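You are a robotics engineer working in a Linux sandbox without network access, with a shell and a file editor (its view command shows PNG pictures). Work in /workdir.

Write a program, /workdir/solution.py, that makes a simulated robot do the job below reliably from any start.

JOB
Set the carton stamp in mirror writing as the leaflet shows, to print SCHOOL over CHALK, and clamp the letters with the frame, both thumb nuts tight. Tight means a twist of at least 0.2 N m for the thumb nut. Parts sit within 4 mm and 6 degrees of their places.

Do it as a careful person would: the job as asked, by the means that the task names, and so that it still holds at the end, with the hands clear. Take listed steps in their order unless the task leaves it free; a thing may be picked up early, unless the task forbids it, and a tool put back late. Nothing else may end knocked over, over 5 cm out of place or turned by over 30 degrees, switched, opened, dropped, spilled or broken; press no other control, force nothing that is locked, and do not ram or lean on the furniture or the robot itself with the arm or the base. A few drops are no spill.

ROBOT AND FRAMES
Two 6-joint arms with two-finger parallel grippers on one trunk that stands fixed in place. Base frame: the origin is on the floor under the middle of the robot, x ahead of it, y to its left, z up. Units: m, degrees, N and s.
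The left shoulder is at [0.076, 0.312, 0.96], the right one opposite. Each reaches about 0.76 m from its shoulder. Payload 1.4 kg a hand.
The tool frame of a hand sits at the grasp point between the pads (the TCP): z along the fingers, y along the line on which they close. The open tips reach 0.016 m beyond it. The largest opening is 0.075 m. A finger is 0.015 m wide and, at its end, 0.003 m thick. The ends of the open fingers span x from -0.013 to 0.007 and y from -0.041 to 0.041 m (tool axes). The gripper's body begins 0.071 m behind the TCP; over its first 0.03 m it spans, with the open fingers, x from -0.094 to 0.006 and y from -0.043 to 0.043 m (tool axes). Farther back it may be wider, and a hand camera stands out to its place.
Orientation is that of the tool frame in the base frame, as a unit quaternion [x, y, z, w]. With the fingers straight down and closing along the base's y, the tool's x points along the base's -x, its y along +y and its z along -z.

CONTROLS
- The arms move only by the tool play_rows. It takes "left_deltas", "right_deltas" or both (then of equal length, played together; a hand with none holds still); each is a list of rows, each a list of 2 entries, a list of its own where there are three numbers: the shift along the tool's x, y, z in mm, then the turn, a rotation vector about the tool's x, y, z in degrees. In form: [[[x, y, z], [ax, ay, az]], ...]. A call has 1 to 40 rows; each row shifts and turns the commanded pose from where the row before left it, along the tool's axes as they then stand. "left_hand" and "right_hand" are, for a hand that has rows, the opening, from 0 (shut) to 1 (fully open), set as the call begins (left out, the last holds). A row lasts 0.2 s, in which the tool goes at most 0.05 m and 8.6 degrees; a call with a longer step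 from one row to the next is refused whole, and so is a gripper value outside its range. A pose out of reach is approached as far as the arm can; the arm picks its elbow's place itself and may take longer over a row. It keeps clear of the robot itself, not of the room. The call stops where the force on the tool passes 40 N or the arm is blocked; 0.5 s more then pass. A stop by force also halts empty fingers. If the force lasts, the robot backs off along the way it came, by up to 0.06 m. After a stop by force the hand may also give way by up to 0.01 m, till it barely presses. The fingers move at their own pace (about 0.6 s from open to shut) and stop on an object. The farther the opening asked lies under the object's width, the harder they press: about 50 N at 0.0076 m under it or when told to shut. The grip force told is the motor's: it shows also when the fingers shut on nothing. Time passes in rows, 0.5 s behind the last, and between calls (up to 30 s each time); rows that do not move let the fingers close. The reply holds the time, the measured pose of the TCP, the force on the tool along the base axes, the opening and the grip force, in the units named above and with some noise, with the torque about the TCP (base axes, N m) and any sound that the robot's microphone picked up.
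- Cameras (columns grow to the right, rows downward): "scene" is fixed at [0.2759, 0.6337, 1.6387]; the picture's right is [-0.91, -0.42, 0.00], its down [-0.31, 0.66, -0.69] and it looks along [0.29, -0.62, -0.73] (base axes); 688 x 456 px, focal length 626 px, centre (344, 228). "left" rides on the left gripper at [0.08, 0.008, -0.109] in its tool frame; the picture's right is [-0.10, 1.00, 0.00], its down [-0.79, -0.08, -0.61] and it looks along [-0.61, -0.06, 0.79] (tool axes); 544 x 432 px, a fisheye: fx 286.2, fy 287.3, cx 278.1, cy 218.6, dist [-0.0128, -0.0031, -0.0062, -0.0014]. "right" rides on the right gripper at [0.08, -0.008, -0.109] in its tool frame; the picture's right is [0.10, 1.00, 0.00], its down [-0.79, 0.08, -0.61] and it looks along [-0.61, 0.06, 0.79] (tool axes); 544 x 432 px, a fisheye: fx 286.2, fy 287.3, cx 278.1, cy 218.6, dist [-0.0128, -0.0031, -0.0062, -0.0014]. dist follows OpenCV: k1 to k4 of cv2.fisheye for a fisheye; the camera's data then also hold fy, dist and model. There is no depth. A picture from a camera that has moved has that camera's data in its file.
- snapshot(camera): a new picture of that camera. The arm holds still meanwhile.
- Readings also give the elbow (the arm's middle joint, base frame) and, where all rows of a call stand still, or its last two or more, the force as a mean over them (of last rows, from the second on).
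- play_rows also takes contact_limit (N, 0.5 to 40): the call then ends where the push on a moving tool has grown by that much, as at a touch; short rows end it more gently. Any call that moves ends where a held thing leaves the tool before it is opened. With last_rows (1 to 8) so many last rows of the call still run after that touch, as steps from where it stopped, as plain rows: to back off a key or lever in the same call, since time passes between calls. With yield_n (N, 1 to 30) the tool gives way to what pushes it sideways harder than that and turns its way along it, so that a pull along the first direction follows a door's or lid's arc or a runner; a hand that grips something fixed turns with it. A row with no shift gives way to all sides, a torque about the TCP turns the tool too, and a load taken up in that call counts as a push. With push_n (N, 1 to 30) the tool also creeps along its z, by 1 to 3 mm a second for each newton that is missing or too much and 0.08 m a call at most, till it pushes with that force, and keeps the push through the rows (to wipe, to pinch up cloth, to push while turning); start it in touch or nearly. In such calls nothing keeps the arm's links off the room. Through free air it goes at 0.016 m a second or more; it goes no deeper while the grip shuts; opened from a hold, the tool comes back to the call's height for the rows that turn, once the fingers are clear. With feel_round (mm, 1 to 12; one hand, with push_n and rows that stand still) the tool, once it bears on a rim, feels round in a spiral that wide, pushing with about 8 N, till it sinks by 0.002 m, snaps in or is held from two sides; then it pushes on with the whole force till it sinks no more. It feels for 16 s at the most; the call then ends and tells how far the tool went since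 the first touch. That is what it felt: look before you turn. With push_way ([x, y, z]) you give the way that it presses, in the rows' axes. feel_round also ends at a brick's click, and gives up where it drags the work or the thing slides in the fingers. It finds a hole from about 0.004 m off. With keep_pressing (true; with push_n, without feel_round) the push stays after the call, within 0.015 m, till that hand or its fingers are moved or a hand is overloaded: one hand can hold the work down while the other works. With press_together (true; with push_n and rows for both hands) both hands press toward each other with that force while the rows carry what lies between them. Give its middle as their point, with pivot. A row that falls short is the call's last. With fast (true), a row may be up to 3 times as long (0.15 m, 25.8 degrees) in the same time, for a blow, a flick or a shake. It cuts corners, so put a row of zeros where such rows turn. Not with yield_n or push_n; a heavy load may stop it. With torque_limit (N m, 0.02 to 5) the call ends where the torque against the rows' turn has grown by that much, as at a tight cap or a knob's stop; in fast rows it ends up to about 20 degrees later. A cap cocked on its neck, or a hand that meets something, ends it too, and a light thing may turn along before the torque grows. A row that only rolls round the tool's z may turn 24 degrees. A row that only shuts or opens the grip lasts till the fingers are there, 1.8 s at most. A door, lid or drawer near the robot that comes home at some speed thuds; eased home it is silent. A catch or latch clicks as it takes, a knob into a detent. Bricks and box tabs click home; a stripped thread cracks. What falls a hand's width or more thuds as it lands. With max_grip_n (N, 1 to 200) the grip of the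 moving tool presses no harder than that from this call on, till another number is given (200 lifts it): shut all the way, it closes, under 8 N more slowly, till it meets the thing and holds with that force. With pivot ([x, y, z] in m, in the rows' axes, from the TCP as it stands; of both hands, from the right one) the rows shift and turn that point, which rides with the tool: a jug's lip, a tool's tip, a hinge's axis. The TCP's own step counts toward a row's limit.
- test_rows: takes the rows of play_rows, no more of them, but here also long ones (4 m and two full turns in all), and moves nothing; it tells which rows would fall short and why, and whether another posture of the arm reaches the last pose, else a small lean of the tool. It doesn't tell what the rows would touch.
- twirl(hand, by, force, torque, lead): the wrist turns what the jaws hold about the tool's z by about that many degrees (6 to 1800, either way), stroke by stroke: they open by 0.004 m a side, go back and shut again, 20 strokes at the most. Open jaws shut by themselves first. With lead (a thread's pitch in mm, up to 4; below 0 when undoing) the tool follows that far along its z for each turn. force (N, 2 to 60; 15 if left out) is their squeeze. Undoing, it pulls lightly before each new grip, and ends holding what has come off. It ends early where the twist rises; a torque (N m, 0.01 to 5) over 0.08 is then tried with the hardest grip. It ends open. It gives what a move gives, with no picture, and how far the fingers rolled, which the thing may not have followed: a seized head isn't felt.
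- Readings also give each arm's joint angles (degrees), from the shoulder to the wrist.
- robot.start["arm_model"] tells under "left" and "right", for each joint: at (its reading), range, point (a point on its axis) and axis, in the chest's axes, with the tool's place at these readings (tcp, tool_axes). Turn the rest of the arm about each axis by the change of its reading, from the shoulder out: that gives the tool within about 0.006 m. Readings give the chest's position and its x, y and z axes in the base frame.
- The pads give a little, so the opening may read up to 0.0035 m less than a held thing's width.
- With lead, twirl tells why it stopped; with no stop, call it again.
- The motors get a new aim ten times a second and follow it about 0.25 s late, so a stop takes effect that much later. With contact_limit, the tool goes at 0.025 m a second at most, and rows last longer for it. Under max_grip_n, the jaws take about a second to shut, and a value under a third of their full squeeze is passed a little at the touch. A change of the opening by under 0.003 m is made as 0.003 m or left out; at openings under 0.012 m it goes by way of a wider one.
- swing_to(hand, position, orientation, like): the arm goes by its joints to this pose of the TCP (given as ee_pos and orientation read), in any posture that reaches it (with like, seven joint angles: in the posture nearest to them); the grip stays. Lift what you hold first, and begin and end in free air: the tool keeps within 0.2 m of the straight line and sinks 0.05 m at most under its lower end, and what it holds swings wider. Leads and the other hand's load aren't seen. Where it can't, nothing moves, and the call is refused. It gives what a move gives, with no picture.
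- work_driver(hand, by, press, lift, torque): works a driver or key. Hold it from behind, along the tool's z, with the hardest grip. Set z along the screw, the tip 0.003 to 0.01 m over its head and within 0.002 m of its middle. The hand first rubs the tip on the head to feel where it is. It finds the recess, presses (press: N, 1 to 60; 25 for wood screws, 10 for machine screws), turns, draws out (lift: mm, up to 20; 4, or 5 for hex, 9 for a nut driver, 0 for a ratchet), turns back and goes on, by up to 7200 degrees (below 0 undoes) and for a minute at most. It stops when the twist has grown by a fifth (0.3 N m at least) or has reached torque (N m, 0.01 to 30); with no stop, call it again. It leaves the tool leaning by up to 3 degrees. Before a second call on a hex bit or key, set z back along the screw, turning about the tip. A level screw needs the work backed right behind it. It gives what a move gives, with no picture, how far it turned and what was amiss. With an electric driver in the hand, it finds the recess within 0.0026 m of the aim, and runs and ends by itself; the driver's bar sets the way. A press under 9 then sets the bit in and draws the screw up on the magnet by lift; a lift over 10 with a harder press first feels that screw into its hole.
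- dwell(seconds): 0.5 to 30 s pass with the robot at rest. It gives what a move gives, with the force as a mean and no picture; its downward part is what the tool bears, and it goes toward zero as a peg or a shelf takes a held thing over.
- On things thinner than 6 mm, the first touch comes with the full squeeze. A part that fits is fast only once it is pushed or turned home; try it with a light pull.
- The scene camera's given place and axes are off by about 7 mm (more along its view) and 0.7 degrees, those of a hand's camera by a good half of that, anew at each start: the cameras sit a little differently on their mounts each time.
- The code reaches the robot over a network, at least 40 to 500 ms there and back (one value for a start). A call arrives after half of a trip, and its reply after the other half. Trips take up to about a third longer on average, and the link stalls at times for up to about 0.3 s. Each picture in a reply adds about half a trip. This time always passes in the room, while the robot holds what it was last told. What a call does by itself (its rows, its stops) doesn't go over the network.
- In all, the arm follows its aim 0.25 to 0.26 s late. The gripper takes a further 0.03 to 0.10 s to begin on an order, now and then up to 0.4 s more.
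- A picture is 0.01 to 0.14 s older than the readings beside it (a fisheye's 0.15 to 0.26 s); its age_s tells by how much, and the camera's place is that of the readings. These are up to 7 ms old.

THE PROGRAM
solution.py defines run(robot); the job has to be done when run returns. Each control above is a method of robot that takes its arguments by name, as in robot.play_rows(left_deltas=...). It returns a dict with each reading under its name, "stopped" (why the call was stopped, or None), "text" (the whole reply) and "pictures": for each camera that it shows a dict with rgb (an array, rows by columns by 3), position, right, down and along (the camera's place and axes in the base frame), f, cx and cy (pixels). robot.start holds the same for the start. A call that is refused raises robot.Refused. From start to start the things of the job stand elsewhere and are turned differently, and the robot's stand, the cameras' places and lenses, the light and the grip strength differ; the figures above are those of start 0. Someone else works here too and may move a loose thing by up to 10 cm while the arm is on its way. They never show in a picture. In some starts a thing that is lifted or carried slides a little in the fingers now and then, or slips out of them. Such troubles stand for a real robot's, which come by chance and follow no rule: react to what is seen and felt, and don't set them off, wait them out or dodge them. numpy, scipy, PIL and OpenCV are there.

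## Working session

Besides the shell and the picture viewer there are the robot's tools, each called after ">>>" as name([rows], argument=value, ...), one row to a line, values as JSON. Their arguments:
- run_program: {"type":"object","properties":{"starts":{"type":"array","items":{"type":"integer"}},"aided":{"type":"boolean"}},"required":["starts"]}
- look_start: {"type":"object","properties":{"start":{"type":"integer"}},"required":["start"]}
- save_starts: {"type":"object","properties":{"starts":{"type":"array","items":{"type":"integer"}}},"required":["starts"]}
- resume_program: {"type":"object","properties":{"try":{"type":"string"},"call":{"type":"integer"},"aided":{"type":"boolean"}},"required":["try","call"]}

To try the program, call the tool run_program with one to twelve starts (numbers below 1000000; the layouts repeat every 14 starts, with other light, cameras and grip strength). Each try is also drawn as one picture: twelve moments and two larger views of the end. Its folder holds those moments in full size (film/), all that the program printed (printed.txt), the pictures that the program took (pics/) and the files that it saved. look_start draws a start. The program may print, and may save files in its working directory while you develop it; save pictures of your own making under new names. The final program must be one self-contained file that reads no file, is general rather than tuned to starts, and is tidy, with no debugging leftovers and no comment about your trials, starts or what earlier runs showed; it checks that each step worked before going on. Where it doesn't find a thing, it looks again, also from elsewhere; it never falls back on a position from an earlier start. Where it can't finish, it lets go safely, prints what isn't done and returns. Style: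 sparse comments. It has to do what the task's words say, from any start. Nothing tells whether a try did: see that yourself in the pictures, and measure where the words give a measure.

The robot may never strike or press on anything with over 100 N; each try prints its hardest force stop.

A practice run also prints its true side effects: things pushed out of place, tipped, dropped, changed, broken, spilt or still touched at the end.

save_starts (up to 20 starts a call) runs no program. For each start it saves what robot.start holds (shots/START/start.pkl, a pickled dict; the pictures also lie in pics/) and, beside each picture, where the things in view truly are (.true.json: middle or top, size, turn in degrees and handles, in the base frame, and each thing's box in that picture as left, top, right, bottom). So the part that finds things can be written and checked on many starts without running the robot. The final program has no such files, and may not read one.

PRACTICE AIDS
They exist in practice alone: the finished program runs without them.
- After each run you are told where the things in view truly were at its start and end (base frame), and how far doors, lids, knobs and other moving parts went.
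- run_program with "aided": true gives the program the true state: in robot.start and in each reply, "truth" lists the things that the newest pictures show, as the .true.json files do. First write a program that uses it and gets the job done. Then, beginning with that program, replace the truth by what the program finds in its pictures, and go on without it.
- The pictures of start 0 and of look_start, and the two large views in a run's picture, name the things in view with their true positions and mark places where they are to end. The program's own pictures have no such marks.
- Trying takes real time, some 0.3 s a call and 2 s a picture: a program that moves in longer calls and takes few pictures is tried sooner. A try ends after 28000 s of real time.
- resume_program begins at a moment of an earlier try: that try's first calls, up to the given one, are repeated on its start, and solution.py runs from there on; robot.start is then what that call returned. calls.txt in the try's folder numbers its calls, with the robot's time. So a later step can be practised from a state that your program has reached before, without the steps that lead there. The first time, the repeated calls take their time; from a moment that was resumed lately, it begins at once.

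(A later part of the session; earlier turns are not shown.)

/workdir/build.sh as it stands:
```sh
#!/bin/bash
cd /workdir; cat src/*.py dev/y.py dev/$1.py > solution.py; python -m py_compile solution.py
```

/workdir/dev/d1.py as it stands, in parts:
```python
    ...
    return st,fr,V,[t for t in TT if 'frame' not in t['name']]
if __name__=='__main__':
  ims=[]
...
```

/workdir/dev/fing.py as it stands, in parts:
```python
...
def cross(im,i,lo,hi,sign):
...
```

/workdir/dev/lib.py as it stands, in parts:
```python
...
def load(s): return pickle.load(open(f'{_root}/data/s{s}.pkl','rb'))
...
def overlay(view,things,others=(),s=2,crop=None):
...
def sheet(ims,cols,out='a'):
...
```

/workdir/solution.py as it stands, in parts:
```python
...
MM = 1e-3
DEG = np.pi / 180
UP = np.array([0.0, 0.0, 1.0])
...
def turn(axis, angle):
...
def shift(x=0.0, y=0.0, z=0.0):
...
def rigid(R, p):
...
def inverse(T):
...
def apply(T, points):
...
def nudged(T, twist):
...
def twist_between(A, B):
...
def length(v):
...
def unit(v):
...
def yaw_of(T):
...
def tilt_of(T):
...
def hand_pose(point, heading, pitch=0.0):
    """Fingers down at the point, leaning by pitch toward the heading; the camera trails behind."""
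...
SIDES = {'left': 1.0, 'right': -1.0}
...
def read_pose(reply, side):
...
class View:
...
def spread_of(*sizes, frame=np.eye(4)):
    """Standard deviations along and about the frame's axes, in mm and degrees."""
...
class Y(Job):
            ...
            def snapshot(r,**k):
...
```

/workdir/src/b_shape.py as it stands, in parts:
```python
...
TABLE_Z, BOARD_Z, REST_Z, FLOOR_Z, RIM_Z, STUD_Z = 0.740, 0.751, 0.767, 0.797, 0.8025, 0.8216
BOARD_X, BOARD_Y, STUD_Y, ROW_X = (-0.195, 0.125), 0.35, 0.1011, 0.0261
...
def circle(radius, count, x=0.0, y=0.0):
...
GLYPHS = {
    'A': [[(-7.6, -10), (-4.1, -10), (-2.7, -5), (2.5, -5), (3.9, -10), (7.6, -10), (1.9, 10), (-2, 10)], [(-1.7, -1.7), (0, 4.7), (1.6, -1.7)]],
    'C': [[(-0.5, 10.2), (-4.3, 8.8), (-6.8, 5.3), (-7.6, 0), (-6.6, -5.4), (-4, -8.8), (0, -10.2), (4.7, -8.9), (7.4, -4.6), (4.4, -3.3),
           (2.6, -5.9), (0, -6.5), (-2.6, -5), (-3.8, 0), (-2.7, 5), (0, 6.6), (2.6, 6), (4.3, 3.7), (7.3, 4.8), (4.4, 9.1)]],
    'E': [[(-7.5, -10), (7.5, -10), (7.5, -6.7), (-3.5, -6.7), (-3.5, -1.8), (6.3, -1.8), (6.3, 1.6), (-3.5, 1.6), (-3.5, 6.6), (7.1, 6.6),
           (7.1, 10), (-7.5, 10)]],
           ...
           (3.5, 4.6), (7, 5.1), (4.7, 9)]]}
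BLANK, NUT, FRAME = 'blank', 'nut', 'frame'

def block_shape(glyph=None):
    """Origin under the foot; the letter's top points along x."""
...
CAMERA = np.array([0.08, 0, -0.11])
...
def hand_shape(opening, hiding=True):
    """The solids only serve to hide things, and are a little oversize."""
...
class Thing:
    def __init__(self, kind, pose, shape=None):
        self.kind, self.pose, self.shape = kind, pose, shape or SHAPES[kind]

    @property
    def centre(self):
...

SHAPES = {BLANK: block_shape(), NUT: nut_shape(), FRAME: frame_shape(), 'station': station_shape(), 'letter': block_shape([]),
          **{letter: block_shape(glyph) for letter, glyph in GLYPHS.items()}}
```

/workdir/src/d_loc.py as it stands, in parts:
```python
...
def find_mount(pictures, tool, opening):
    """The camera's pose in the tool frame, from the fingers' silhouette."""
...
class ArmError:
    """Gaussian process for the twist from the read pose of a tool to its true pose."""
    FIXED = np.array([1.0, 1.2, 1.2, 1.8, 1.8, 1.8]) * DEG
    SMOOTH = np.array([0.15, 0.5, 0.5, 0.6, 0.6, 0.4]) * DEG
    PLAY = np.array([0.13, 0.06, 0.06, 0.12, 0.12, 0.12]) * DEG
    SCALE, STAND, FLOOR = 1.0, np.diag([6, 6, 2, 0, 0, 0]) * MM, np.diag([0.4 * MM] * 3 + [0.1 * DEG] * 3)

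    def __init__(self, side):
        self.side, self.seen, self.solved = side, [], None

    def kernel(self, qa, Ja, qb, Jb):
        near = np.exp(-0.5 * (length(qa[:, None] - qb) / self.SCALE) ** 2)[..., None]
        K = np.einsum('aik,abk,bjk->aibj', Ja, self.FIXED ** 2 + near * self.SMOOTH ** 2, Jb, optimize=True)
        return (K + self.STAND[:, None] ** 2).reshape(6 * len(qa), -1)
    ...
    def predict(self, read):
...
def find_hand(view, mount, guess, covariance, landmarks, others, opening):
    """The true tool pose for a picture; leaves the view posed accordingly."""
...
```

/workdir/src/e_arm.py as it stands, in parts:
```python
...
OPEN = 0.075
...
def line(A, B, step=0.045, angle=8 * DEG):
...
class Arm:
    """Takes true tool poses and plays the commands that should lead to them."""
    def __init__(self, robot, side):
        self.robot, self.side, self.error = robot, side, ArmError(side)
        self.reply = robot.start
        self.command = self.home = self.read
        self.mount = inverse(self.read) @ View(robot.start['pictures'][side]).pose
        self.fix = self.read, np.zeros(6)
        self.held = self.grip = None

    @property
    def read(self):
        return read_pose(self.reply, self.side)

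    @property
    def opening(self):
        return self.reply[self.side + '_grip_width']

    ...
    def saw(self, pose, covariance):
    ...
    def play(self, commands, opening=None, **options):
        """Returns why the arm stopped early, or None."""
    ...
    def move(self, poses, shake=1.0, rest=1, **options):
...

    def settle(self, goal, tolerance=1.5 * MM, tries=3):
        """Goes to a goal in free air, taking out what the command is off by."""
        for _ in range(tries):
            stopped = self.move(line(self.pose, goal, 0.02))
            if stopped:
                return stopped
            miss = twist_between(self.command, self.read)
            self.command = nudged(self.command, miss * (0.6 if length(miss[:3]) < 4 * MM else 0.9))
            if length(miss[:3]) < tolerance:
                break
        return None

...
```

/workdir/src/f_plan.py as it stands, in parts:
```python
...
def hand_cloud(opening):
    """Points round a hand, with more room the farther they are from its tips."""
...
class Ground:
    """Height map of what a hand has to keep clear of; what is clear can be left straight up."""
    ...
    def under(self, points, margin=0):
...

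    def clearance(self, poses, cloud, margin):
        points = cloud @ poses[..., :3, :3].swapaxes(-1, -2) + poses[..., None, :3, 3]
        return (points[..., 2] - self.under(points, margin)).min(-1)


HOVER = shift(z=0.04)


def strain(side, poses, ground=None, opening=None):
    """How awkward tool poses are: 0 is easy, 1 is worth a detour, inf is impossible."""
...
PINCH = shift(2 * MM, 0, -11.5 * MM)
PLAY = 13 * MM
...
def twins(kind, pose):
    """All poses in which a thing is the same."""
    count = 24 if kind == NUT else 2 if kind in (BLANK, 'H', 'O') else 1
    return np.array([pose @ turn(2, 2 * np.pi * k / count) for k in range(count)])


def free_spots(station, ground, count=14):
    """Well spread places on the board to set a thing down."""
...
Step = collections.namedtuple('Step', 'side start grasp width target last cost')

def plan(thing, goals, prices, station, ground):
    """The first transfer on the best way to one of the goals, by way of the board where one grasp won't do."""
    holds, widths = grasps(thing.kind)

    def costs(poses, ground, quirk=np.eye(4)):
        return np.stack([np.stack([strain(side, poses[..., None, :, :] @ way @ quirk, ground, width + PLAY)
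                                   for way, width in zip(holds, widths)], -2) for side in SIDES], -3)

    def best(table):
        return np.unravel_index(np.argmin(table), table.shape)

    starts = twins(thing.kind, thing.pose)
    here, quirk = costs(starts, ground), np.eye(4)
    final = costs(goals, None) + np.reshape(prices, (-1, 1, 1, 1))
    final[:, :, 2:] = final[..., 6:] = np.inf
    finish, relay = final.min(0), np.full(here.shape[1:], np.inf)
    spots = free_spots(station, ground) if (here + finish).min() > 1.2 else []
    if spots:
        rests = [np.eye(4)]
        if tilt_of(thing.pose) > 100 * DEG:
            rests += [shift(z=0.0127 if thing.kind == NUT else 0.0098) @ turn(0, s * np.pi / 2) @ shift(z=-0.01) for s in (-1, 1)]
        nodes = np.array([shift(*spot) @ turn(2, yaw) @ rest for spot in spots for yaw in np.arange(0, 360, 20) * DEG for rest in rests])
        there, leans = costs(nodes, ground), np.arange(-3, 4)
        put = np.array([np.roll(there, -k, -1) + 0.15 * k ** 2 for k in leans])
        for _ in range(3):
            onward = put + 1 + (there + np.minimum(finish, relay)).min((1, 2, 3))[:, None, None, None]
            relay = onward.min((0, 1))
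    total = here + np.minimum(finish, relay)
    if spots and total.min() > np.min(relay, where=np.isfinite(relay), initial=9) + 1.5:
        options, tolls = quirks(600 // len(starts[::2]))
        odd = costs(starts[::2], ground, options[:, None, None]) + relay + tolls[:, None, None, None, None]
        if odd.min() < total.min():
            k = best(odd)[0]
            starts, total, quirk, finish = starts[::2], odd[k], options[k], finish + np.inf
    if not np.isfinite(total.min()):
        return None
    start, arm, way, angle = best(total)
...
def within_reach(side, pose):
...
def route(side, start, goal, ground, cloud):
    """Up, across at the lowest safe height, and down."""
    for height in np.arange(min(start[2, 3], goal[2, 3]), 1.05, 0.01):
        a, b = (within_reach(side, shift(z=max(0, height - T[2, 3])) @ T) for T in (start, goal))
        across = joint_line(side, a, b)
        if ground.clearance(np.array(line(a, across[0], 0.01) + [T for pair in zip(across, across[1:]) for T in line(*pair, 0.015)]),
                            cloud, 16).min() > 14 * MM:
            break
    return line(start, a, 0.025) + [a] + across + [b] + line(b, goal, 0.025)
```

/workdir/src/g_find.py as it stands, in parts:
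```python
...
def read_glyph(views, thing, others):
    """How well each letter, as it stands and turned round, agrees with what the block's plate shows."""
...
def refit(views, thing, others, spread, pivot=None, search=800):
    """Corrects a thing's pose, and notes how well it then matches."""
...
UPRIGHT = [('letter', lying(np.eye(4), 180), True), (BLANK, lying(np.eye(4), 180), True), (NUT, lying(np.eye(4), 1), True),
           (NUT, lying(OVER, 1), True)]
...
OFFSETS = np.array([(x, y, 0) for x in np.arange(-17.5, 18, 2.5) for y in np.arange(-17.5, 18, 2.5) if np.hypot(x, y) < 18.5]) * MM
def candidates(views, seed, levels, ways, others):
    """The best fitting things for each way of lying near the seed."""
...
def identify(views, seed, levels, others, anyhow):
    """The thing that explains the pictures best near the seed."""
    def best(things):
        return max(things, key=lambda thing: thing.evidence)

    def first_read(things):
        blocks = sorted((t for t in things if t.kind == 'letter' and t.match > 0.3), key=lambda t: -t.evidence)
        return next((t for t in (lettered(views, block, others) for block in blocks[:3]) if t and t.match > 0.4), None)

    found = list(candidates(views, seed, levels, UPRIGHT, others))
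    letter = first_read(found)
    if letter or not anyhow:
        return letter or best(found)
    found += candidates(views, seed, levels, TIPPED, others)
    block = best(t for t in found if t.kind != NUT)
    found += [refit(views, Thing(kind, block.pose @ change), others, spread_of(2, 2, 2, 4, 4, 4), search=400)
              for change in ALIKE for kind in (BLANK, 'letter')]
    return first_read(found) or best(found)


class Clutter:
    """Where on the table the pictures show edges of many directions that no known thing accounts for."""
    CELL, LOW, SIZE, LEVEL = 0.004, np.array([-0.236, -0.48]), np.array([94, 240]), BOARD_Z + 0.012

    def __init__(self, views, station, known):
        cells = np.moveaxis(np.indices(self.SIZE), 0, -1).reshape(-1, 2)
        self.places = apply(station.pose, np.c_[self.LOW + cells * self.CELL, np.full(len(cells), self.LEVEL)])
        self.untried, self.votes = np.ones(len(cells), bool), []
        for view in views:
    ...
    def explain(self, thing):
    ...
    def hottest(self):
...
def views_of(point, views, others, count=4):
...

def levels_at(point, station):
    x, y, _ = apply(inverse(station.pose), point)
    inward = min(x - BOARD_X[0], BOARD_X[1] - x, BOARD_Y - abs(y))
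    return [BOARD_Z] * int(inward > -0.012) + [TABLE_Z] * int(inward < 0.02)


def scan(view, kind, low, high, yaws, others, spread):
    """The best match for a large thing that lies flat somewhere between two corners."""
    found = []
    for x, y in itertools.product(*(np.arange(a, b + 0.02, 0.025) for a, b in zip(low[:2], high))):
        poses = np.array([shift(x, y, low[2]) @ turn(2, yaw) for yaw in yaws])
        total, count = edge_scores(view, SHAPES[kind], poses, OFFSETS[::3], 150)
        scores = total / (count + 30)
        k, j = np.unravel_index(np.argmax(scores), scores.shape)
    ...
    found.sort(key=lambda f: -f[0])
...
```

View /workdir/tmp/a.png

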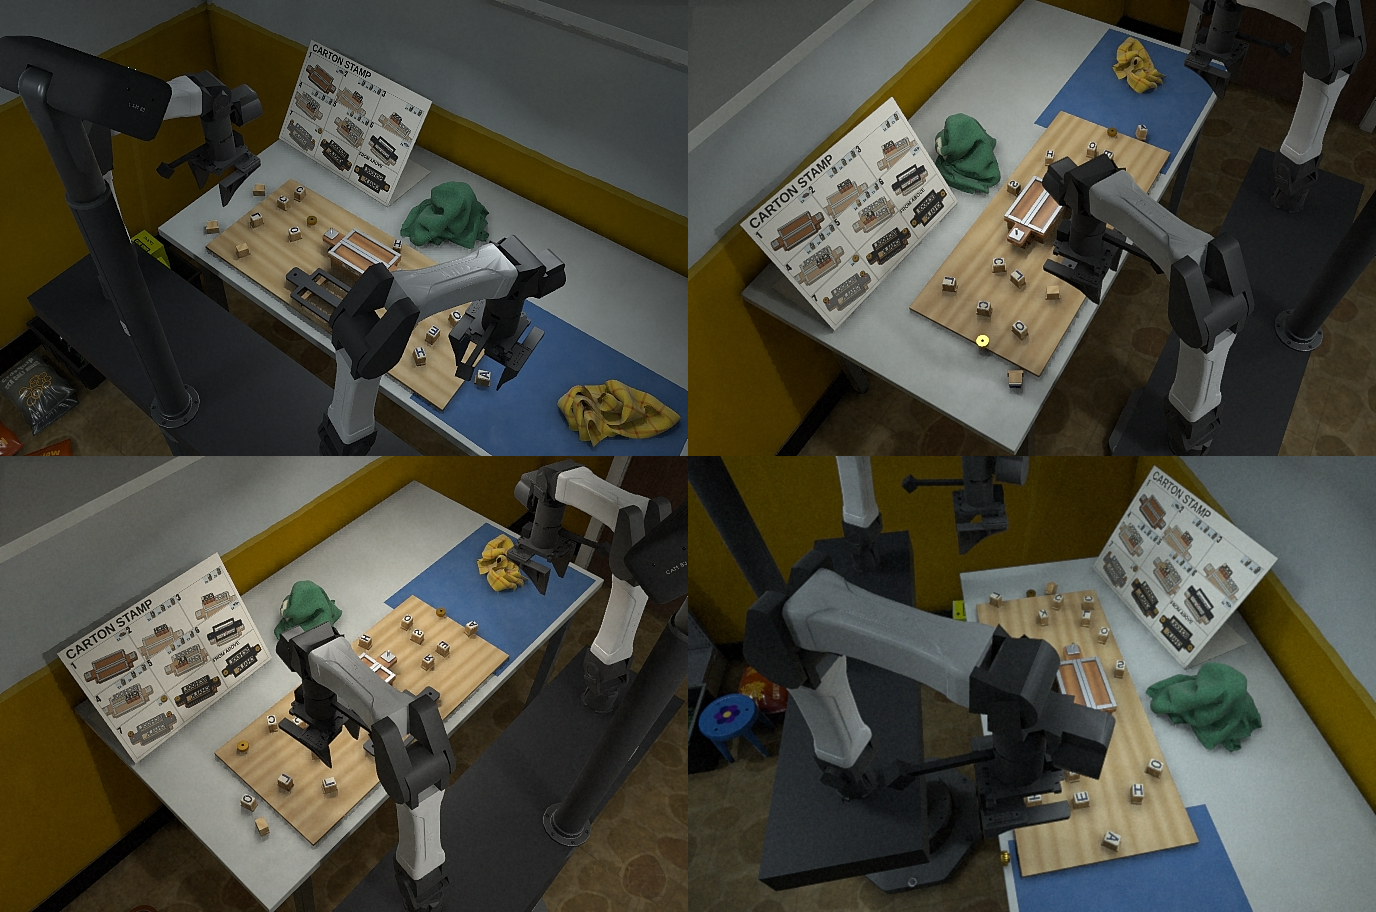

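```bash
cd /workdir && cp -r src /tmp/src_ctx3 && python - <<'EOF'
p='src/g_find.py'; s=open(p).read()
a=s.index('def levels_at'); b=s.index('def scan')
s=s[:a]+s[b:]
s=s.replace("""    found = list(candidates(views, seed, levels, UPRIGHT, others))
    letter = first_read(found)
    if letter or not anyhow:
        return letter or best(found)
""","""    found = list(candidates(views, seed, levels, UPRIGHT, others))
    letter = first_read(found)
    if not anyhow or letter and letter.match > 0.6:
        return letter or best(found)
""")
open(p,'w').write(s)

p='src/b_shape.py'; s=open(p).read()
s=s.replace("BLANK, NUT, FRAME = 'blank', 'nut', 'frame'","BLANK, NUT, FRAME, UNREAD = 'blank', 'nut', 'frame', 'tipped block'")
s=s.replace("SHAPES = {BLANK: block_shape(), NUT","SHAPES = {BLANK: block_shape(), UNREAD: block_shape(), NUT")
s=s.replace("""        self.kind, self.pose, self.shape = kind, pose, shape or SHAPES[kind]
""","""        self.kind, self.pose, self.shape = kind, pose, shape or SHAPES[kind]
        self.match = self.evidence = self.shown = 0
""")
open(p,'w').write(s)

p='src/d_loc.py'; s=open(p).read()
s=s.replace("np.diag([6, 6, 2, 0, 0, 0]) * MM","np.diag([14, 14, 2, 0, 0, 0]) * MM")
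open(p,'w').write(s)

p='src/e_arm.py'; s=open(p).read()
a=s.index('    def settle')
s=s[:a]+'''    def settle(self, goal, tolerance=2 * MM, most=np.inf):
        """Goes to a goal in free air, taking out what the command is off by; a miss beyond the most means a touch."""
        for _ in range(3):
            stopped = self.move(line(self.pose, goal, 0.02))
            miss = twist_between(self.command, self.read)
            if stopped or length(miss[:3]) > most:
                return stopped or 'something is in the way'
            self.command = nudged(self.command, miss * (0.6 if length(miss[:3]) < 4 * MM else 0.9))
            if length(miss[:3]) < tolerance:
                break
        return None

    def picture(self):
        self.reply = self.robot.snapshot(camera=self.side)
        return self.reply['pictures'][self.side]
'''
open(p,'w').write(s)

p='src/f_plan.py'; s=open(p).read()
s=s.replace("""    def clearance(self, poses, cloud, margin):
        points = cloud @ poses[..., :3, :3].swapaxes(-1, -2) + poses[..., None, :3, 3]
        return (points[..., 2] - self.under(points, margin)).min(-1)
""","""    def clearance(self, poses, cloud, margin, floor=TABLE_Z):
        points = cloud @ poses[..., :3, :3].swapaxes(-1, -2) + poses[..., None, :3, 3]
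        return (points[..., 2] - np.maximum(self.under(points, margin), floor)).min(-1)
""")
s=s.replace("HOVER = shift(z=0.04)\n","HOVER = shift(z=0.04)\nBLOCK_TOPS = BOARD_Z + 0.031\n")
s=s.replace("cloud, 16).min() > 14 * MM:","cloud, 16, BLOCK_TOPS).min() > 20 * MM:")
s=s.replace("2 if kind in (BLANK, 'H', 'O') else 1","2 if kind in (BLANK, UNREAD, FRAME, 'H', 'O') else 1")
s=s.replace("def plan(thing, goals, prices, station, ground):","def plan(thing, goals, prices, station, ground, direct=True):")
s=s.replace("""    spots = free_spots(station, ground) if (here + finish).min() > 1.2 else []
""","""    spots = [] if direct and (here + finish).min() < 1.2 else free_spots(station, ground)
""")
s=s.replace("""    total = here + np.minimum(finish, relay)
""","""    finish = finish if direct else finish + np.inf
    total = here + np.minimum(finish, relay)
""")
s+='''

GAZES = np.array([hand_pose((0, 0, 0), heading * DEG, pitch * DEG) for heading in range(-120, 121, 15) for pitch in range(0, 46, 5)])


def viewpoint(point, stand_off, tolls, views, station, ground):
    """An arm and a tool pose that show the point and the holder, from another side than the earlier views."""
    poses = shift(*point) @ GAZES @ shift(z=-stand_off)
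    eyes = poses[:, :3, :3] @ CAMERA + poses[:, :3, 3]
    ring = (point + np.c_[circle(0.016, 6), np.zeros(6)])[:, None]
    lines = ring + (eyes[:, None, None] - ring) * np.linspace(0.05, 0.6, 15)[:, None]
    gaze = unit(point - eyes)
    cost = 2 * (lines[..., 2] < ground.under(lines)).any(-1).mean(-1) + 0.5 * length(gaze - unit(apply(station.pose, RIM_Z * UP) - eyes)) ** 2
    cost += sum(1.5 * np.exp(-(length(gaze - unit(point - view.pose[:3, 3])) / 0.5) ** 2) for view in views)
    cost[ground.clearance(poses, hand_cloud(OPEN), 16, BLOCK_TOPS) < 18 * MM] = np.inf
    costs = {side: cost + toll + strain(side, poses) for side, toll in tolls.items()}
    side = min(costs, key=lambda side: costs[side].min())
    return (side, poses[np.argmin(costs[side])]) if np.isfinite(costs[side].min()) else None


EAR_WIDTH, NUT_WIDTH, NUT_OPENING = 0.04, 0.0255, 0.046


def plan_frame(frame, seat, ground):
    """The frame is taken by an ear, and rolled a little where the hand can't reach the seat upright."""
    holds = np.array([hand_pose((0, -0.086, z * MM), np.pi / 2, pitch * DEG) @ PINCH for z in (4, 6.5) for pitch in range(-10, 46, 5)])
    rolls = np.arange(13)
    targets = np.array([seat @ turn(1, -roll * DEG) @ turn(2, end) for roll in rolls for end in (0, np.pi)])
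    steps = []
    for side, start in itertools.product(SIDES, twins(FRAME, frame.pose)):
        there = strain(side, targets[:, None] @ holds) + np.repeat(rolls / 5, 2)[:, None] ** 2
        costs = there + strain(side, start @ holds, ground, EAR_WIDTH + 2 * PLAY) + np.repeat([0, 0.3], len(holds) // 2)
        target, hold = np.unravel_index(np.argmin(costs), costs.shape)
        steps.append(Step(side, start, holds[hold], EAR_WIDTH, targets[target], True, costs.min()))
    step = min(steps, key=lambda step: step.cost)
    return step if np.isfinite(step.cost) else None


def plan_strokes(point, ground):
    """An arm, and the tool poses in which it circles the point clockwise, leaning so that it reaches."""
    options = []
    for side, pitch in itertools.product(SIDES, range(15, 51, 5)):
        poses = np.array([hand_pose(point, heading * DEG, pitch * DEG) @ PINCH for heading in range(136, -137, -8)])
        costs = np.minimum(strain(side, poses, ground, NUT_OPENING), 1e3)
        for count in range(6, 17):
            means = np.convolve(costs, np.ones(count) / count, 'valid')
            options.append((means.min() - 0.06 * count, side, poses[np.argmin(means):][:count]))
    cost, side, arc = min(options, key=lambda option: option[0])
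    return (side, arc) if cost < 10 else None
'''
open(p,'w').write(s)
EOF
rm src/h_job.py
cat > src/h_bench.py <<'EOF'
# ---------------------------------------------------------------- keeping track of things

ROWS = [(ROW_X, ['S', 'C', 'H', 'O', 'O', 'L']), (-ROW_X, ['C', 'H', 'A', 'L', 'K', BLANK])]
PARTS = collections.Counter([kind for _, row in ROWS for kind in row] + [NUT, NUT])
SURVEY = [(0.035, 0.17), (0.09, 0.04), (0.025, 0.33), (-0.135, 0.33), (-0.115, 0.17)]
ON_RESTS = shift(-0.135, 0, REST_Z)


class Mishap(Exception):
    """A step went wrong; it may be tried again."""


class Bench:
    """Moves the hands' cameras about, and knows where things are."""

    def __init__(self, robot):
        self.robot, self.arms = robot, {side: Arm(robot, side) for side in SIDES}
        self.station = self.frame = self.busy = None
        self.things, self.done, self.losses = [], [], []

    @property
    def loose(self):
        return [t for t in self.things if t not in self.done and t is not self.frame]

    def others(self, *without):
        return [t for t in (self.station, *self.things) if t not in without]

    def ground(self, *without):
        return Ground(self.station, [t for t in self.things if t not in without])

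    def check(self, arm, stopped):
        if stopped:
            raise Mishap(f'the {arm.side} arm stopped: {stopped}')

    def travel(self, arm, goal, opening=None):
        if self.busy not in (arm, None):
            self.park()
        self.busy = arm
        cloud = hand_cloud(max(arm.opening, opening or 0))
        if arm.held:
            cloud = np.vstack([cloud, apply(arm.grip, arm.held.shape.corners)])
        path = route(arm.side, arm.pose, within_reach(arm.side, goal), self.ground(arm.held), cloud)
        self.check(arm, arm.move(path, shake=0, rest=2, opening=opening))
        self.stat('travel', twist_between(path[-1], arm.pose))  # DEV

    def hover(self, arm, goal, opening=None):
        self.travel(arm, goal, opening)
        self.check(arm, arm.settle(within_reach(arm.side, goal), 6 * MM))

    def park(self):
        if self.busy:
            self.travel(self.busy, self.busy.home)
        self.busy = None

    def look(self, arm, picture=None):
        """Takes a picture and finds the hand's true pose from it."""
        view = View(picture or arm.picture())
        if arm.held:
            arm.held.pose = arm.pose @ arm.grip
        marks = [t for t in self.others(arm.held) if t in (self.station, self.frame)]
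        pose, fit = find_hand(view, arm.mount, arm.pose, arm.error.predict(arm.read)[1], marks, self.others(*marks), arm.opening)
        view.match = fit.match
        if fit.match > 0.4:
            arm.saw(pose, fit.covariance * 4)
        view.hand.pose = pose if fit.match > 0.4 else arm.pose
        view.pose = view.hand.pose @ arm.mount
        return view

    def face(self, point, stand_off, views=(), sides=SIDES):
        """Brings a camera to bear on the point; returns its arm, or None."""
        tolls = {side: 0.5 * (self.arms[side] is not self.busy) for side in sides}
        choice = viewpoint(point, stand_off, tolls, views, self.station, self.ground())
        if choice:
            self.travel(self.arms[choice[0]], choice[1], OPEN)
            return self.busy
        return None

    def close_ups(self, point, count, stand_off=0.08):
        views = []
        for _ in range(count):
            arm = self.face(point, stand_off, views) or self.face(point, stand_off + 0.06, views)
            if arm:
                views.append(self.look(arm))
        return views

    def find_station(self):
        picture = self.robot.start['pictures']['scene']
        for aside in ((0, 0.1), (-0.08, 0.04), (0.1, 0.1), None):
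            station = scan(View(picture), 'station', (0.4, -0.3, 0), (0.75, 0.25), np.arange(-15, 16, 3) * DEG, [], spread_of(5, 5, 5, 0.5, 0.5, 2))
            if self.station is None or station.match > self.station.match:
                self.station = station
            if station.match > 0.55 or aside is None:
                break
            for side, arm in self.arms.items():
                self.check(arm, arm.play([shift(aside[0], aside[1] * SIDES[side]) @ arm.home] * 2))
            picture = self.robot.snapshot(camera='scene')['pictures']['scene']
        if self.station.match < 0.42:
            raise Mishap('the holder is not to be seen')
        self.station.pose = shift(*self.station.pose[:2, 3]) @ turn(2, yaw_of(self.station.pose))
        self.frame = Thing(FRAME, self.station.pose @ ON_RESTS)
        self.things = [self.frame]

    def tour(self, earlier=()):
        """Brings each camera over its half of the board, place by place."""
        for side, (x, y) in itertools.product(SIDES, SURVEY):
            point = apply(self.station.pose, (x, y * SIDES[side], BOARD_Z + 0.012))
            arm = self.face(point, 0.15, views_of(point, earlier, [], 1), [side])
            if arm:
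                yield arm

    def calibrate(self):
        """Finds the cameras' mounts and the arms' errors from a first tour; returns its views."""
        shots = [(arm, arm.picture(), arm.reply) for arm in self.tour()]
        latest = {arm: arm.reply for arm in self.arms.values()}
        for arm in latest:
            pictures, replies = zip(*[shot[1:] for shot in shots if shot[0] is arm])
            arm.mount, match = find_mount(pictures, read_pose(replies[0], arm.side), replies[0][arm.side + '_grip_width'])
            self.note('mount', arm.side, match)  # DEV
        for last in (False, True):
            views, drifts = [], []
            for arm in latest:
                arm.forget()
            for arm, picture, arm.reply in shots:
                views.append(self.look(arm, picture))
                drifts.append(twist_between(arm.read, arm.pose)[:2])
            self.note('drift', np.mean(drifts, 0) * 1e3, *[v.match for v in views])  # DEV
            if not last:
                for thing in self.others():
                    thing.pose = shift(*-np.mean(drifts, 0)) @ thing.pose
        for arm, reply in latest.items():
            arm.reply = reply
        return views

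    def levels(self, point):
        """The heights on which a thing near the point may lie."""
        heights, counts = np.unique(self.ground(*self.loose).under(point + OFFSETS), return_counts=True)
        return heights[counts > 0.1 * len(OFFSETS)]

    def add(self, thing):
        """Notes a thing, instead of any loose one that was noted in its place."""
        if any(length(t.centre - thing.centre) < 0.014 for t in self.done):
            return False
        self.things = [t for t in self.things if t not in self.loose or length(t.centre - thing.centre) > 0.018] + [thing]
        self.note('found', thing)  # DEV
        return True

    def discover(self, views, faintest, near=None):
        """Notes the things that are plain to see; returns the places in doubt with their odds."""
        clutter, doubts = Clutter(views, self.station, self.others()), []
        if near is not None:
            clutter.untried &= length(clutter.places - near) < 0.13
        while True:
            seed, heat = clutter.hottest()
            if heat < faintest:
                return sorted(doubts, key=lambda doubt: -doubt[0])
            showing = views_of(seed, views, self.others())
            if showing:
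                thing = identify(showing, seed, self.levels(seed), self.others(), False)
                if plain(thing) and self.add(thing):
                    clutter.explain(thing)
                else:
                    doubts.append((heat + thing.match, seed))

    def inspect(self, seed, views=None):
        """Looks closely at a place for a thing that lies in any way."""
        views = views or self.close_ups(seed, 3)
        if not views:
            return False
        thing = identify(views, seed, self.levels(seed), self.others(), True)
        self.note('inspect', thing)  # DEV
        if thing.kind in (BLANK, 'letter') and tilt_of(thing.pose) > 40 * DEG:
            thing.kind = UNREAD
        return (thing.kind in GLYPHS or thing.match > 0.55 and thing.evidence > 25) and self.add(thing)

    def lacking(self):
        kinds = collections.Counter(t.kind for t in self.things)
        lack = PARTS - kinds
        return lack[NUT] + max(0, sum(lack.values()) - lack[NUT] - kinds[UNREAD])

    def survey(self, views):
        """Finds all loose things anew."""
        self.things = [t for t in self.things if t not in self.loose]
        tried = []
        for odds, seed in self.discover(views, 0.55):
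            if len(tried) == 10 or odds < 1.65 and not self.lacking():
                break
            if all(length((place - seed)[:2]) > 0.027 for place in tried + [t.centre for t in self.loose]):
                tried.append(seed)
                self.note('doubt', odds)  # DEV
                self.inspect(seed)

    def comb(self, middle, half):
        """Searches the top of the holder or the frame, where clutter tells nothing."""
        views = self.close_ups(middle, 3, 0.1)
        places = [middle + (x, y, 0) for x in np.linspace(-0.04, 0.04, 4) for y in np.arange(-half, half + MM, 0.027)]
        for place in sorted(places, key=lambda place: length(place - (self.losses or [middle])[-1])):
            if self.lacking():
                self.inspect(place, views)

    def search(self):
        """Looks for what is lacking: where it was lost, then over the board, then on holder and frame."""
        if self.losses and self.lacking():
            place = self.losses[-1] * (1, 1, 0)
            place[2] = self.levels(place).max() + 0.012
            views = self.close_ups(place, 3)
            self.inspect(place, views)
            self.discover(views, 0.7)
        views = []
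        for _ in range(2):
            if self.lacking():
                views = [self.look(arm) for arm in self.tour(views)]
                self.survey(views)
            for middle in (apply(self.station.pose, (0, 0, RIM_Z + 0.012)), self.frame.centre + 0.016 * UP):
                if self.lacking():
                    self.comb(middle, 0.108)
        self.losses = []


EOF
cat > src/i_hands.py <<'EOF'
# ---------------------------------------------------------------- picking and putting

class Hands(Bench):
    def look_at_held(self, arm):
        """Finds how the thing lies in the fingers; returns the view."""
        view, thing = self.look(arm), arm.held
        pinch, tries = apply(view.hand.pose, -PINCH[:3, 3]), []
        for sizes in ((2, 0.7, 2, 1, 5, 1), (5, 0.7, 5, 1.5, 14, 1.5)):
            tries.append(refit([view], Thing(thing.kind, view.hand.pose @ arm.grip), self.others(thing), spread_of(*sizes, frame=view.hand.pose), pinch, 1500))
            if tries[-1].match > 0.6:
                break
        seen = max(tries, key=lambda t: t.evidence)
        self.note('held', seen, twist_between(arm.grip, inverse(view.hand.pose) @ seen.pose), view.match)  # DEV
        if seen.match > 0.33:
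            thing.pose, arm.grip = seen.pose, inverse(view.hand.pose) @ seen.pose
        return view

    def check_room(self, view, point):
        """Gives up the approach if the picture shows that something has come near the point."""
        known = list(self.things)
        self.discover([view], 0.8, point)
        if any(t not in known for t in self.things):
            raise Mishap('something has been moved')

    def confirm(self, view, thing):
        """Corrects the pose of a thing that is about to be taken."""
        seen = refit([view], Thing(thing.kind, thing.pose), self.others(thing), spread_of(4, 4, 1, 1.5, 1.5, 5))
        change = twist_between(thing.pose, seen.pose)
        self.note('pick', seen, change, view.match)  # DEV
        misread = thing.kind in GLYPHS and 0 < read_glyph([view], seen, self.others(thing))[list(GLYPHS).index(thing.kind)].max() < 0.55
        if seen.match < 0.42 or misread:
            self.lose(thing)
            self.discover([view], 0.7, seen.centre)
            raise Mishap(f'the {thing.kind} is not where it was')
        thing.pose = seen.pose
        if length(change[:3]) > 8 * MM or length(change[3:]) > 12 * DEG and thing.kind != NUT:
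            raise Mishap(f'the {thing.kind} has shifted')

    def lose(self, thing):
        self.things.remove(thing)
        self.losses.append(thing.centre)

    def pick(self, thing, step, play=PLAY):
        arm, thing.pose = self.arms[step.side], step.start
        self.hover(arm, HOVER @ thing.pose @ step.grasp, step.width + play)
        view = self.look(arm)
        self.confirm(view, thing)
        self.check_room(view, thing.centre)
        self.check(arm, arm.settle(thing.pose @ step.grasp, most=10 * MM))
        self.check(arm, arm.play([arm.command] * 3, opening=0))
        self.note('shut', arm.opening * 1e3, twist_between(thing.pose @ step.grasp, arm.pose))  # DEV
        if not step.width - 4.5 * MM < arm.opening < step.width + 7 * MM:
            arm.play([arm.command] * 2, opening=step.width + play)
            self.lose(thing)
            raise Mishap(f'the fingers missed the {thing.kind}')
        arm.held, arm.grip = thing, inverse(step.grasp)
        return arm

    def lift(self, arm):
        self.check(arm, arm.move(line(arm.pose, within_reach(arm.side, HOVER @ arm.pose), 0.012), shake=0, rest=2))

    def release(self, arm, play=PLAY):
        arm.held.pose = arm.pose @ arm.grip
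        arm.held = None
        arm.play([arm.read] * 3, opening=arm.opening + play)
        self.lift(arm)

    def put(self, arm, pose):
        """Sets the held thing down on the board, and looks how it has come to lie."""
        thing = arm.held

        def hand(height):
            return shift(z=BOARD_Z + height - Thing(thing.kind, pose).lowest) @ pose @ inverse(arm.grip)

        self.hover(arm, hand(0.035))
        self.check_room(self.look_at_held(arm), pose[:3, 3])
        self.check(arm, arm.move(line(arm.pose, hand(-1.5 * MM), 0.012)))
        self.release(arm)
        view = self.look(arm)
        self.things.remove(thing)
        seen = identify([view], thing.centre, [BOARD_Z], self.others(), False)
        if plain(seen) or seen.kind == thing.kind == BLANK and seen.match > 0.6:
            self.add(seen)
        elif not self.inspect(thing.centre * (1, 1, 0) + (BOARD_Z + 0.012) * UP):
            self.losses.append(thing.centre)

    def put_aside(self, arm):
        """Frees the hand at the handiest empty place."""
        thing, ground = arm.held, self.ground(arm.held)
        attitude = rigid((arm.pose @ arm.grip)[:3, :3], (0, 0, 0))
        attitudes = [attitude] + [np.eye(4)] * int(tilt_of(attitude) < 60 * DEG)
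        poses = np.array([shift(*spot - Thing(thing.kind, a).lowest * UP) @ turn(2, yaw) @ a
                          for spot in free_spots(self.station, ground) for yaw in np.arange(0, 360, 20) * DEG for a in attitudes])
        costs = strain(arm.side, poses @ inverse(arm.grip), ground, arm.opening + PLAY) + 2 * (1 - poses[:, 2, 2])
        self.put(arm, poses[np.argmin(costs)])

    def fetch(self, kind, goals, prices):
        """Gets a thing of that kind into a hand that can bring it to one of the goals."""
        for _ in range(10):
            if not any(t.kind in (kind, UNREAD if kind != NUT else kind) for t in self.loose):
                self.search()
            options = [t for t in self.loose if t.kind == kind] or [t for t in self.loose if t.kind == UNREAD and kind != NUT]
            for thing in sorted(options, key=lambda t: length(t.centre - goals[0, :3, 3])):
                step = plan(thing, goals, prices, self.station, self.ground(thing), thing.kind == kind)
                if step:
                    break
            else:
                for thing in options:
                    self.lose(thing)
                raise Mishap(f'there is no {kind} that a hand can take')
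            self.note('plan', thing, step.side, step.last, step.cost)  # DEV
            arm = self.pick(thing, step)
            if step.last:
                return arm, step.target
            self.put(arm, step.target)
        raise Mishap(f'the {kind} keeps eluding the hand')


EOF
cat > src/j_job.py <<'EOF'
# ---------------------------------------------------------------- the job

PITCH = 0.0202
LEANS = np.array([10, 13, 16, 19, 22, 25])
HEEL = shift(-0.016)
NUT_SEAT = RIM_Z + 0.0077
TIGHT = 0.45  # N m as read, of which the joints' friction takes up to 0.15


class Job(Hands):
    def slot(self, x, number):
        return self.station.pose @ shift(x, (number - 2.5) * PITCH, FLOOR_Z)

    def leanings(self, place):
        """A block goes in leaning on its near heel, as the hand can't reach the holder upright."""
        return np.array([place @ HEEL @ turn(1, -lean * DEG) @ inverse(HEEL) for lean in LEANS]), ((LEANS - 10) / 11) ** 2

    def clear_behind(self):
        """Fetches out the parts that a full holder would shut off."""
        for thing in self.loose:
            x, y, _ = apply(inverse(self.station.pose), thing.centre)
            if thing.kind in PARTS and x > 0.05 and abs(y) < 0.13:
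                step = plan(thing, *self.leanings(self.slot(ROW_X, 2.5)), self.station, self.ground(thing), False)
                if step:
                    self.put(self.pick(thing, step), step.target)

    def set_block(self, kind, x, number):
        place = self.slot(x, number)
        arm, leaning = self.fetch(kind, *self.leanings(place))
        block, planned = arm.held, arm.grip

        def hand(x, y, z):
            return shift(x * MM, y * MM, z * MM) @ leaning @ inverse(arm.grip)

        self.hover(arm, hand(5, 7, 42))
        self.look_at_held(arm)
        slide = twist_between(inverse(planned), inverse(arm.grip))
        if abs(slide[1]) > 5 * MM or abs(slide[2]) > 7 * MM or length(slide[3:]) > 15 * DEG:
            raise Mishap(f'the {kind} has slid in the fingers')
        self.check(arm, arm.settle(hand(6, 5, 9), most=10 * MM))
        if number == 5:
            self.check(arm, arm.move([hand(6, -3, 9)]))
            self.check(arm, arm.move([hand(6, -3, 2), hand(6, -3, -4)], shake=0))
            self.check(arm, arm.move([hand(1, -1, -4), hand(-4, 0, -4)]))
        else:
            self.check(arm, arm.move([hand(6, 5, 2), hand(6, 5, -4)], shake=0))
            self.check(arm, arm.move([hand(1, 0, -4), hand(-4, -4, -4)]))
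        self.note('home', twist_between(leaning @ HEEL, arm.pose @ arm.grip @ HEEL))  # DEV
        self.release(arm, 10 * MM)
        block.pose = place
        if not self.sits(block, place, [self.look(arm)]):
            self.lose(block)
            raise Mishap(f'the {kind} does not sit in its place')
        self.done.append(block)

    def sits(self, thing, place, views):
        seen = refit(views, Thing(thing.kind, place), self.others(thing), spread_of(1.5, 2, 1.5, 3, 3, 2))
        off = twist_between(place, seen.pose)
        self.note('sits', seen, off, *[v.match for v in views])  # DEV
        return seen.match > 0.42 and abs(off[:3]).max() < 3.8 * MM and length(off[3:]) < 5.5 * DEG

    def lay_frame(self):
        frame, seat = self.frame, self.station.pose @ shift(-0.5 * MM, 0, RIM_Z)
        step = plan_frame(frame, seat, self.ground(frame))
        if step is None:
            raise Mishap('no hand can take the frame')
        self.note('plan', frame, step.side, tilt_of(step.target) / DEG, step.cost)  # DEV
        arm = self.pick(frame, step, 2 * PLAY)
        low = 0.052 * np.sin(tilt_of(step.target))

        def hand(height, x=0.0, y=0.0):
            return shift(x, y, height) @ step.target @ inverse(arm.grip)

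        self.hover(arm, hand(0.045 + low))
        for _ in range(2):
            self.look_at_held(arm)
            self.check(arm, arm.settle(hand(0.032 + low), most=10 * MM))
        for x, y in [(0, 0)] * 5 + list(circle(2 * MM, 6)):
            height = twist_between(hand(0), arm.pose)[2]
            self.note('lower', twist_between(step.target, arm.pose @ arm.grip))  # DEV
            if height < 2 * MM + low / 2:
                break
            self.check(arm, arm.move([hand(max(height - 8 * MM, -3 * MM), x, y)]))
        self.release(arm)
        if not self.sits(frame, seat, [self.look(arm)]):
            self.lose(frame)
            raise Mishap('the frame does not sit on the holder')
        frame.pose = seat
        self.done.append(frame)

    def start_nut(self, end):
        top = self.station.pose @ shift(0, end * STUD_Y, STUD_Z - 5 * MM)
        arm, target = self.fetch(NUT, twins(NUT, top), np.zeros(24))
        nut = arm.held

        def hand(height):
            return shift(z=height * MM) @ target @ inverse(arm.grip)

        self.hover(arm, hand(30))
        self.look_at_held(arm)
        self.check(arm, arm.settle(hand(11), most=10 * MM))
        self.check(arm, arm.move(line(arm.pose, hand(-5), 0.005)))
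        self.release(arm, 0.02)
        nut.pose = top
        self.follow_nut(nut, self.look(arm))
        self.done.append(nut)
        return nut

    def follow_nut(self, nut, view):
        """Finds how high a nut stands on its stud."""
        seen = refit([view], Thing(NUT, nut.pose), self.others(nut), spread_of(0.7, 0.7, 3, 1.5, 1.5, 0), search=300)
        self.note('nut', seen, (seen.pose[2, 3] - NUT_SEAT) * 1e3, twist_between(nut.pose, seen.pose), view.match)  # DEV
        if seen.match < 0.4 or length((seen.centre - nut.centre)[:2]) > 3.5 * MM:
            self.lose(nut)
            raise Mishap('the nut is not on its stud')
        nut.pose = shift(*nut.pose[:2, 3], max(seen.pose[2, 3], NUT_SEAT))

    def twist(self, arm, nut):
        moment = np.add(arm.reply[arm.side + '_moment'], np.cross(arm.pose[:3, 3] - nut.centre, arm.reply[arm.side + '_force']))
        return moment[2]

    def screw_down(self, nut):
        """Turns the nut stroke by stroke till it meets the frame, then slowly till it is tight."""
        choice = plan_strokes(nut.pose[:3, 3] * (1, 1, 0) + (NUT_SEAT + 0.0115) * UP, self.ground(nut))
        if choice is None:
            raise Mishap('no hand can turn the nut')
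        arm, arc = self.arms[choice[0]], choice[1]
        self.note('arc', arm.side, len(arc), np.arccos(-arc[0, 2, 2]) / DEG)  # DEV
        self.hover(arm, HOVER @ arc[0], NUT_OPENING)
        self.follow_nut(nut, self.look(arm))
        slow = False
        for stroke in range(10 * 45 // len(arc)):
            poses = shift(z=nut.pose[2, 3] - NUT_SEAT) @ arc
            self.check(arm, arm.settle(poses[0], most=12 * MM))
            self.check(arm, arm.play([arm.command] * 3, opening=0))
            width = arm.opening
            if not NUT_WIDTH - 4 * MM < width < NUT_WIDTH + 2.5 * MM:
                raise Mishap('the fingers missed the nut')
            if slow:
                tight = self.tighten(arm, nut, poses)
            else:
                tight, slow = False, bool(arm.move(poses[1:], shake=0, torque_limit=0.25))
            reached = np.argmin([length(twist_between(pose, arm.pose)[3:]) for pose in poses])
            self.note('stroke', stroke, width * 1e3, reached, self.twist(arm, nut), arm.reply[arm.side + '_moment'][2], slow, twist_between(poses[reached], arm.pose))  # DEV
            arm.play([arm.read] * 2, opening=NUT_OPENING)
            if tight:
                self.lift(arm)
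                self.follow_nut(nut, self.look(arm))
                if nut.pose[2, 3] > NUT_SEAT + 2.5 * MM:
                    raise Mishap('the nut is stuck above the frame')
                return
            self.check(arm, arm.move(poses[reached::-1], shake=0))
            nut.pose[2, 3] = max(NUT_SEAT, nut.pose[2, 3] - reached / 45 * MM)
            if stroke % 4 == 3:
                self.follow_nut(nut, self.look(arm))
        raise Mishap('the nut does not get tight')

    def tighten(self, arm, nut, poses):
        twists = []
        for pose in [p for pair in zip(poses, poses[1:]) for p in line(*pair, angle=4.5 * DEG)]:
            self.check(arm, arm.move([pose], shake=0, rest=2))
            twists.append(self.twist(arm, nut))
            if twists[-1] > TIGHT:
                break
        self.note('tighten', np.array(twists) * 100)  # DEV
        return twists[-1] > TIGHT

    def recover(self):
        """Gets the busy hand clear and empty."""
        arm = self.busy
        if arm is None:
            return
        if arm.held and arm.opening < 0.012:
            arm.held.pose = arm.pose @ arm.grip
            self.lose(arm.held)
            arm.held = None
        if not arm.held and arm.opening < 0.03:
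            arm.play([arm.read] * 3, opening=0.04)
        self.lift(arm)
        if arm.held:
            self.put_aside(arm)

    def attempt(self, step, *arguments):
        for left in range(6, -1, -1):
            try:
                if left < 6:
                    self.recover()
                return step(*arguments)
            except Mishap as mishap:
                self.note('MISHAP', str(mishap))  # DEV
                if not left:
                    raise

    def work(self):
        self.find_station()
        self.survey(self.calibrate())
        self.attempt(self.search)
        self.attempt(self.clear_behind)
        for x, row in ROWS:
            for number, kind in enumerate(row):
                self.attempt(self.set_block, kind, x, number)
        self.attempt(self.lay_frame)
        for end in (1, -1):
            self.attempt(self.screw_down, self.attempt(self.start_nut, end))
        self.park()
EOF
python - <<'EOF'
p='/workdir/src/e_arm.py'; s=open(p).read()
s=s.replace("""        self.robot, self.side, self.error = robot, side, ArmError(side)
        self.reply = robot.start
""","""        self.robot, self.side, self.reply = robot, side, robot.start
""").replace("""        self.fix = self.read, np.zeros(6)
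        self.held = self.grip = None
""","""        self.held = self.grip = None
        self.forget()

    def forget(self):
        self.error, self.fix = ArmError(self.side), (self.read, np.zeros(6))
""")
open(p,'w').write(s)
p='/workdir/src/g_find.py'; s=open(p).read()
s=s.replace('''class Clutter:''','''def plain(thing):
    """Whether a find is beyond doubt."""
    return thing.match > 0.5 if thing.kind in GLYPHS else thing.kind == NUT and thing.match > 0.66


class Clutter:''')
open(p,'w').write(s.rstrip()+'\n\n\n')
for f in 'e_arm f_plan'.split():
    p=f'/workdir/src/{f}.py'; s=open(p).read(); open(p,'w').write(s.rstrip()+'\n\n\n')
EOF
cat > dev/y.py <<'EOF'


import pickle, time, traceback
np.set_printoptions(precision=1,suppress=True,linewidth=250)
U=np.repeat([1e3,1/DEG],3)
def kind_of(n): return NUT if 'nut' in n else BLANK if 'blank' in n else FRAME if 'frame' in n else n[7].upper() if 'letter' in n else None
class Y(Job):
    def __init__(s,robot):
        s.log=[]; s.truth=[]; s.stats={}; s.calls=0; s.now=0; s.out=open('notes.txt','w'); s.sounds=[]; s.t0=time.time()
        class R:
            start=robot.start
            def __getattr__(r,n):
                def f(**k):
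                    o=getattr(robot,n)(**k); s.calls+=1; s.now=o['time_s']
                    if n=='snapshot': s.truth=o.get('truth') or []
                    x=[l for l in o['text'].split('\n') if not l.startswith(('left','right','time_s','chest','truth')) and len(l)<400 and l.strip()]
                    if x and n!='snapshot': s.note('  >>',' / '.join(x)[:200])
                    return o
                return f
        super().__init__(R())
    def look(s,arm,picture=None):
        p=picture or arm.picture(); v=super().look(arm,p)
        s.log.append(dict(cam=arm.side,tag='',pic=p,true=v.hand.pose,mount=arm.mount,match=v.match,truth=s.truth,read={k:x for k,x in arm.reply.items() if k not in('pictures','truth')},things=[(t.kind,t.pose.copy()) for t in s.others()])); return v
    def stat(s,k,v): s.stats.setdefault(k,[]).append(v*U)
    def fmt(s,m):
        if isinstance(m,Thing):
            c=apply(inverse(s.station.pose),m.centre)*1e3; o=f'{m.kind} m{m.match:.2f} e{m.evidence:.0f} ({c[0]:.0f},{c[1]:.0f},{c[2]:.0f}) y{yaw_of(m.pose)/DEG:.0f} t{tilt_of(m.pose)/DEG:.0f}'
            if s.log: s.log[-1]['things']=[(k,p) for k,p in s.log[-1]['things'] if length(p[:3,3]-m.pose[:3,3])>.012 or k!=m.kind]+[(m.kind,m.pose.copy())]
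            return o
        if isinstance(m,np.ndarray): return '['+' '.join(f'{x:.1f}' if len(m)==6 else f'{x:.0f}' for x in (m*U if len(m)==6 else m))+']'
        return f'{m:.2f}' if isinstance(m,float) else str(m)
    def note(s,tag,*more):
        l=f"{s.now:.0f} c{s.calls} #{len(s.log)-1} {tag} "+' '.join(s.fmt(m) for m in more)
        if s.log and tag[0]!=' ': s.log[-1]['tag']=tag
        s.out.write(l+'\n'); s.out.flush()
        if tag=='MISHAP': print(l[:150])
    def save(s):
        for k,v in s.stats.items(): s.note('stat',k,*[np.percentile(v,q,axis=0)/U for q in (0,10,50,90,100)])
        for l in s.log: l['pic']=dict(l['pic'],rgb=cv2.imencode('.jpg',l['pic']['rgb'],[1,97,cv2.IMWRITE_JPEG_SAMPLING_FACTOR,cv2.IMWRITE_JPEG_SAMPLING_FACTOR_444])[1])
        pickle.dump(s.log,open('log.pkl','wb'))
EOF
cat > dev/full.py <<'EOF'
def run(robot):
    j=Y(robot)
    try: j.work(); print('finished',j.now,j.calls,len(j.log))
    except Mishap as e: print('GAVE UP',e)
    except Exception: print(traceback.format_exc()[-900:])
    finally: j.save()
EOF
cat > dev/surv.py <<'EOF'
def run(robot):
    j=Y(robot)
    try:
        j.find_station(); j.survey(j.calibrate()); print(j.now,'lacking',j.lacking(),''.join(sorted(t.kind[0] for t in j.things)))
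    except Mishap as e: print('GAVE UP',e)
    except Exception: print(traceback.format_exc()[-900:])
    finally: j.save()
EOF
cat > dev/show.py <<'EOF'
from lib import *
def getlog(run): 
    log=pickle.load(open(glob.glob(f'/workdir/runs/{run}*/log.pkl')[0],'rb'))
    return log
def getview(l):
    p=l['pic']; p=dict(p,rgb=cv2.imdecode(p['rgb'],1)) if p['rgb'].ndim<3 else p
    v=View(p); v.pose=l['true']@l['mount']; v.hand=Thing('hand',l['true'],hand_shape(l['read'][l['cam']+'_grip_width'])); v.match=l.get('match',0); return v
if __name__=='__main__':
    log=getlog(sys.argv[1]); ims=[]
    for i in sys.argv[2:]:
        l=log[int(i.rstrip('r'))]; v=getview(l); th=[Thing(k,p) for k,p in l['things']]
        im=(overlay(v,th,s=2) if i[-1]!='r' else cv2.resize(v.rgb[:,:,::-1],None,fx=2,fy=2,interpolation=cv2.INTER_CUBIC))[40:680,160:940].copy(); cv2.putText(im,f"{i} {l['tag']}",(5,25),0,.8,(0,255,255),2); ims.append(im)
    sheet(ims,2)
EOF
./build.sh full && echo ok; python -m pyflakes solution.py 2>/dev/null | head
```

```text
ok
```

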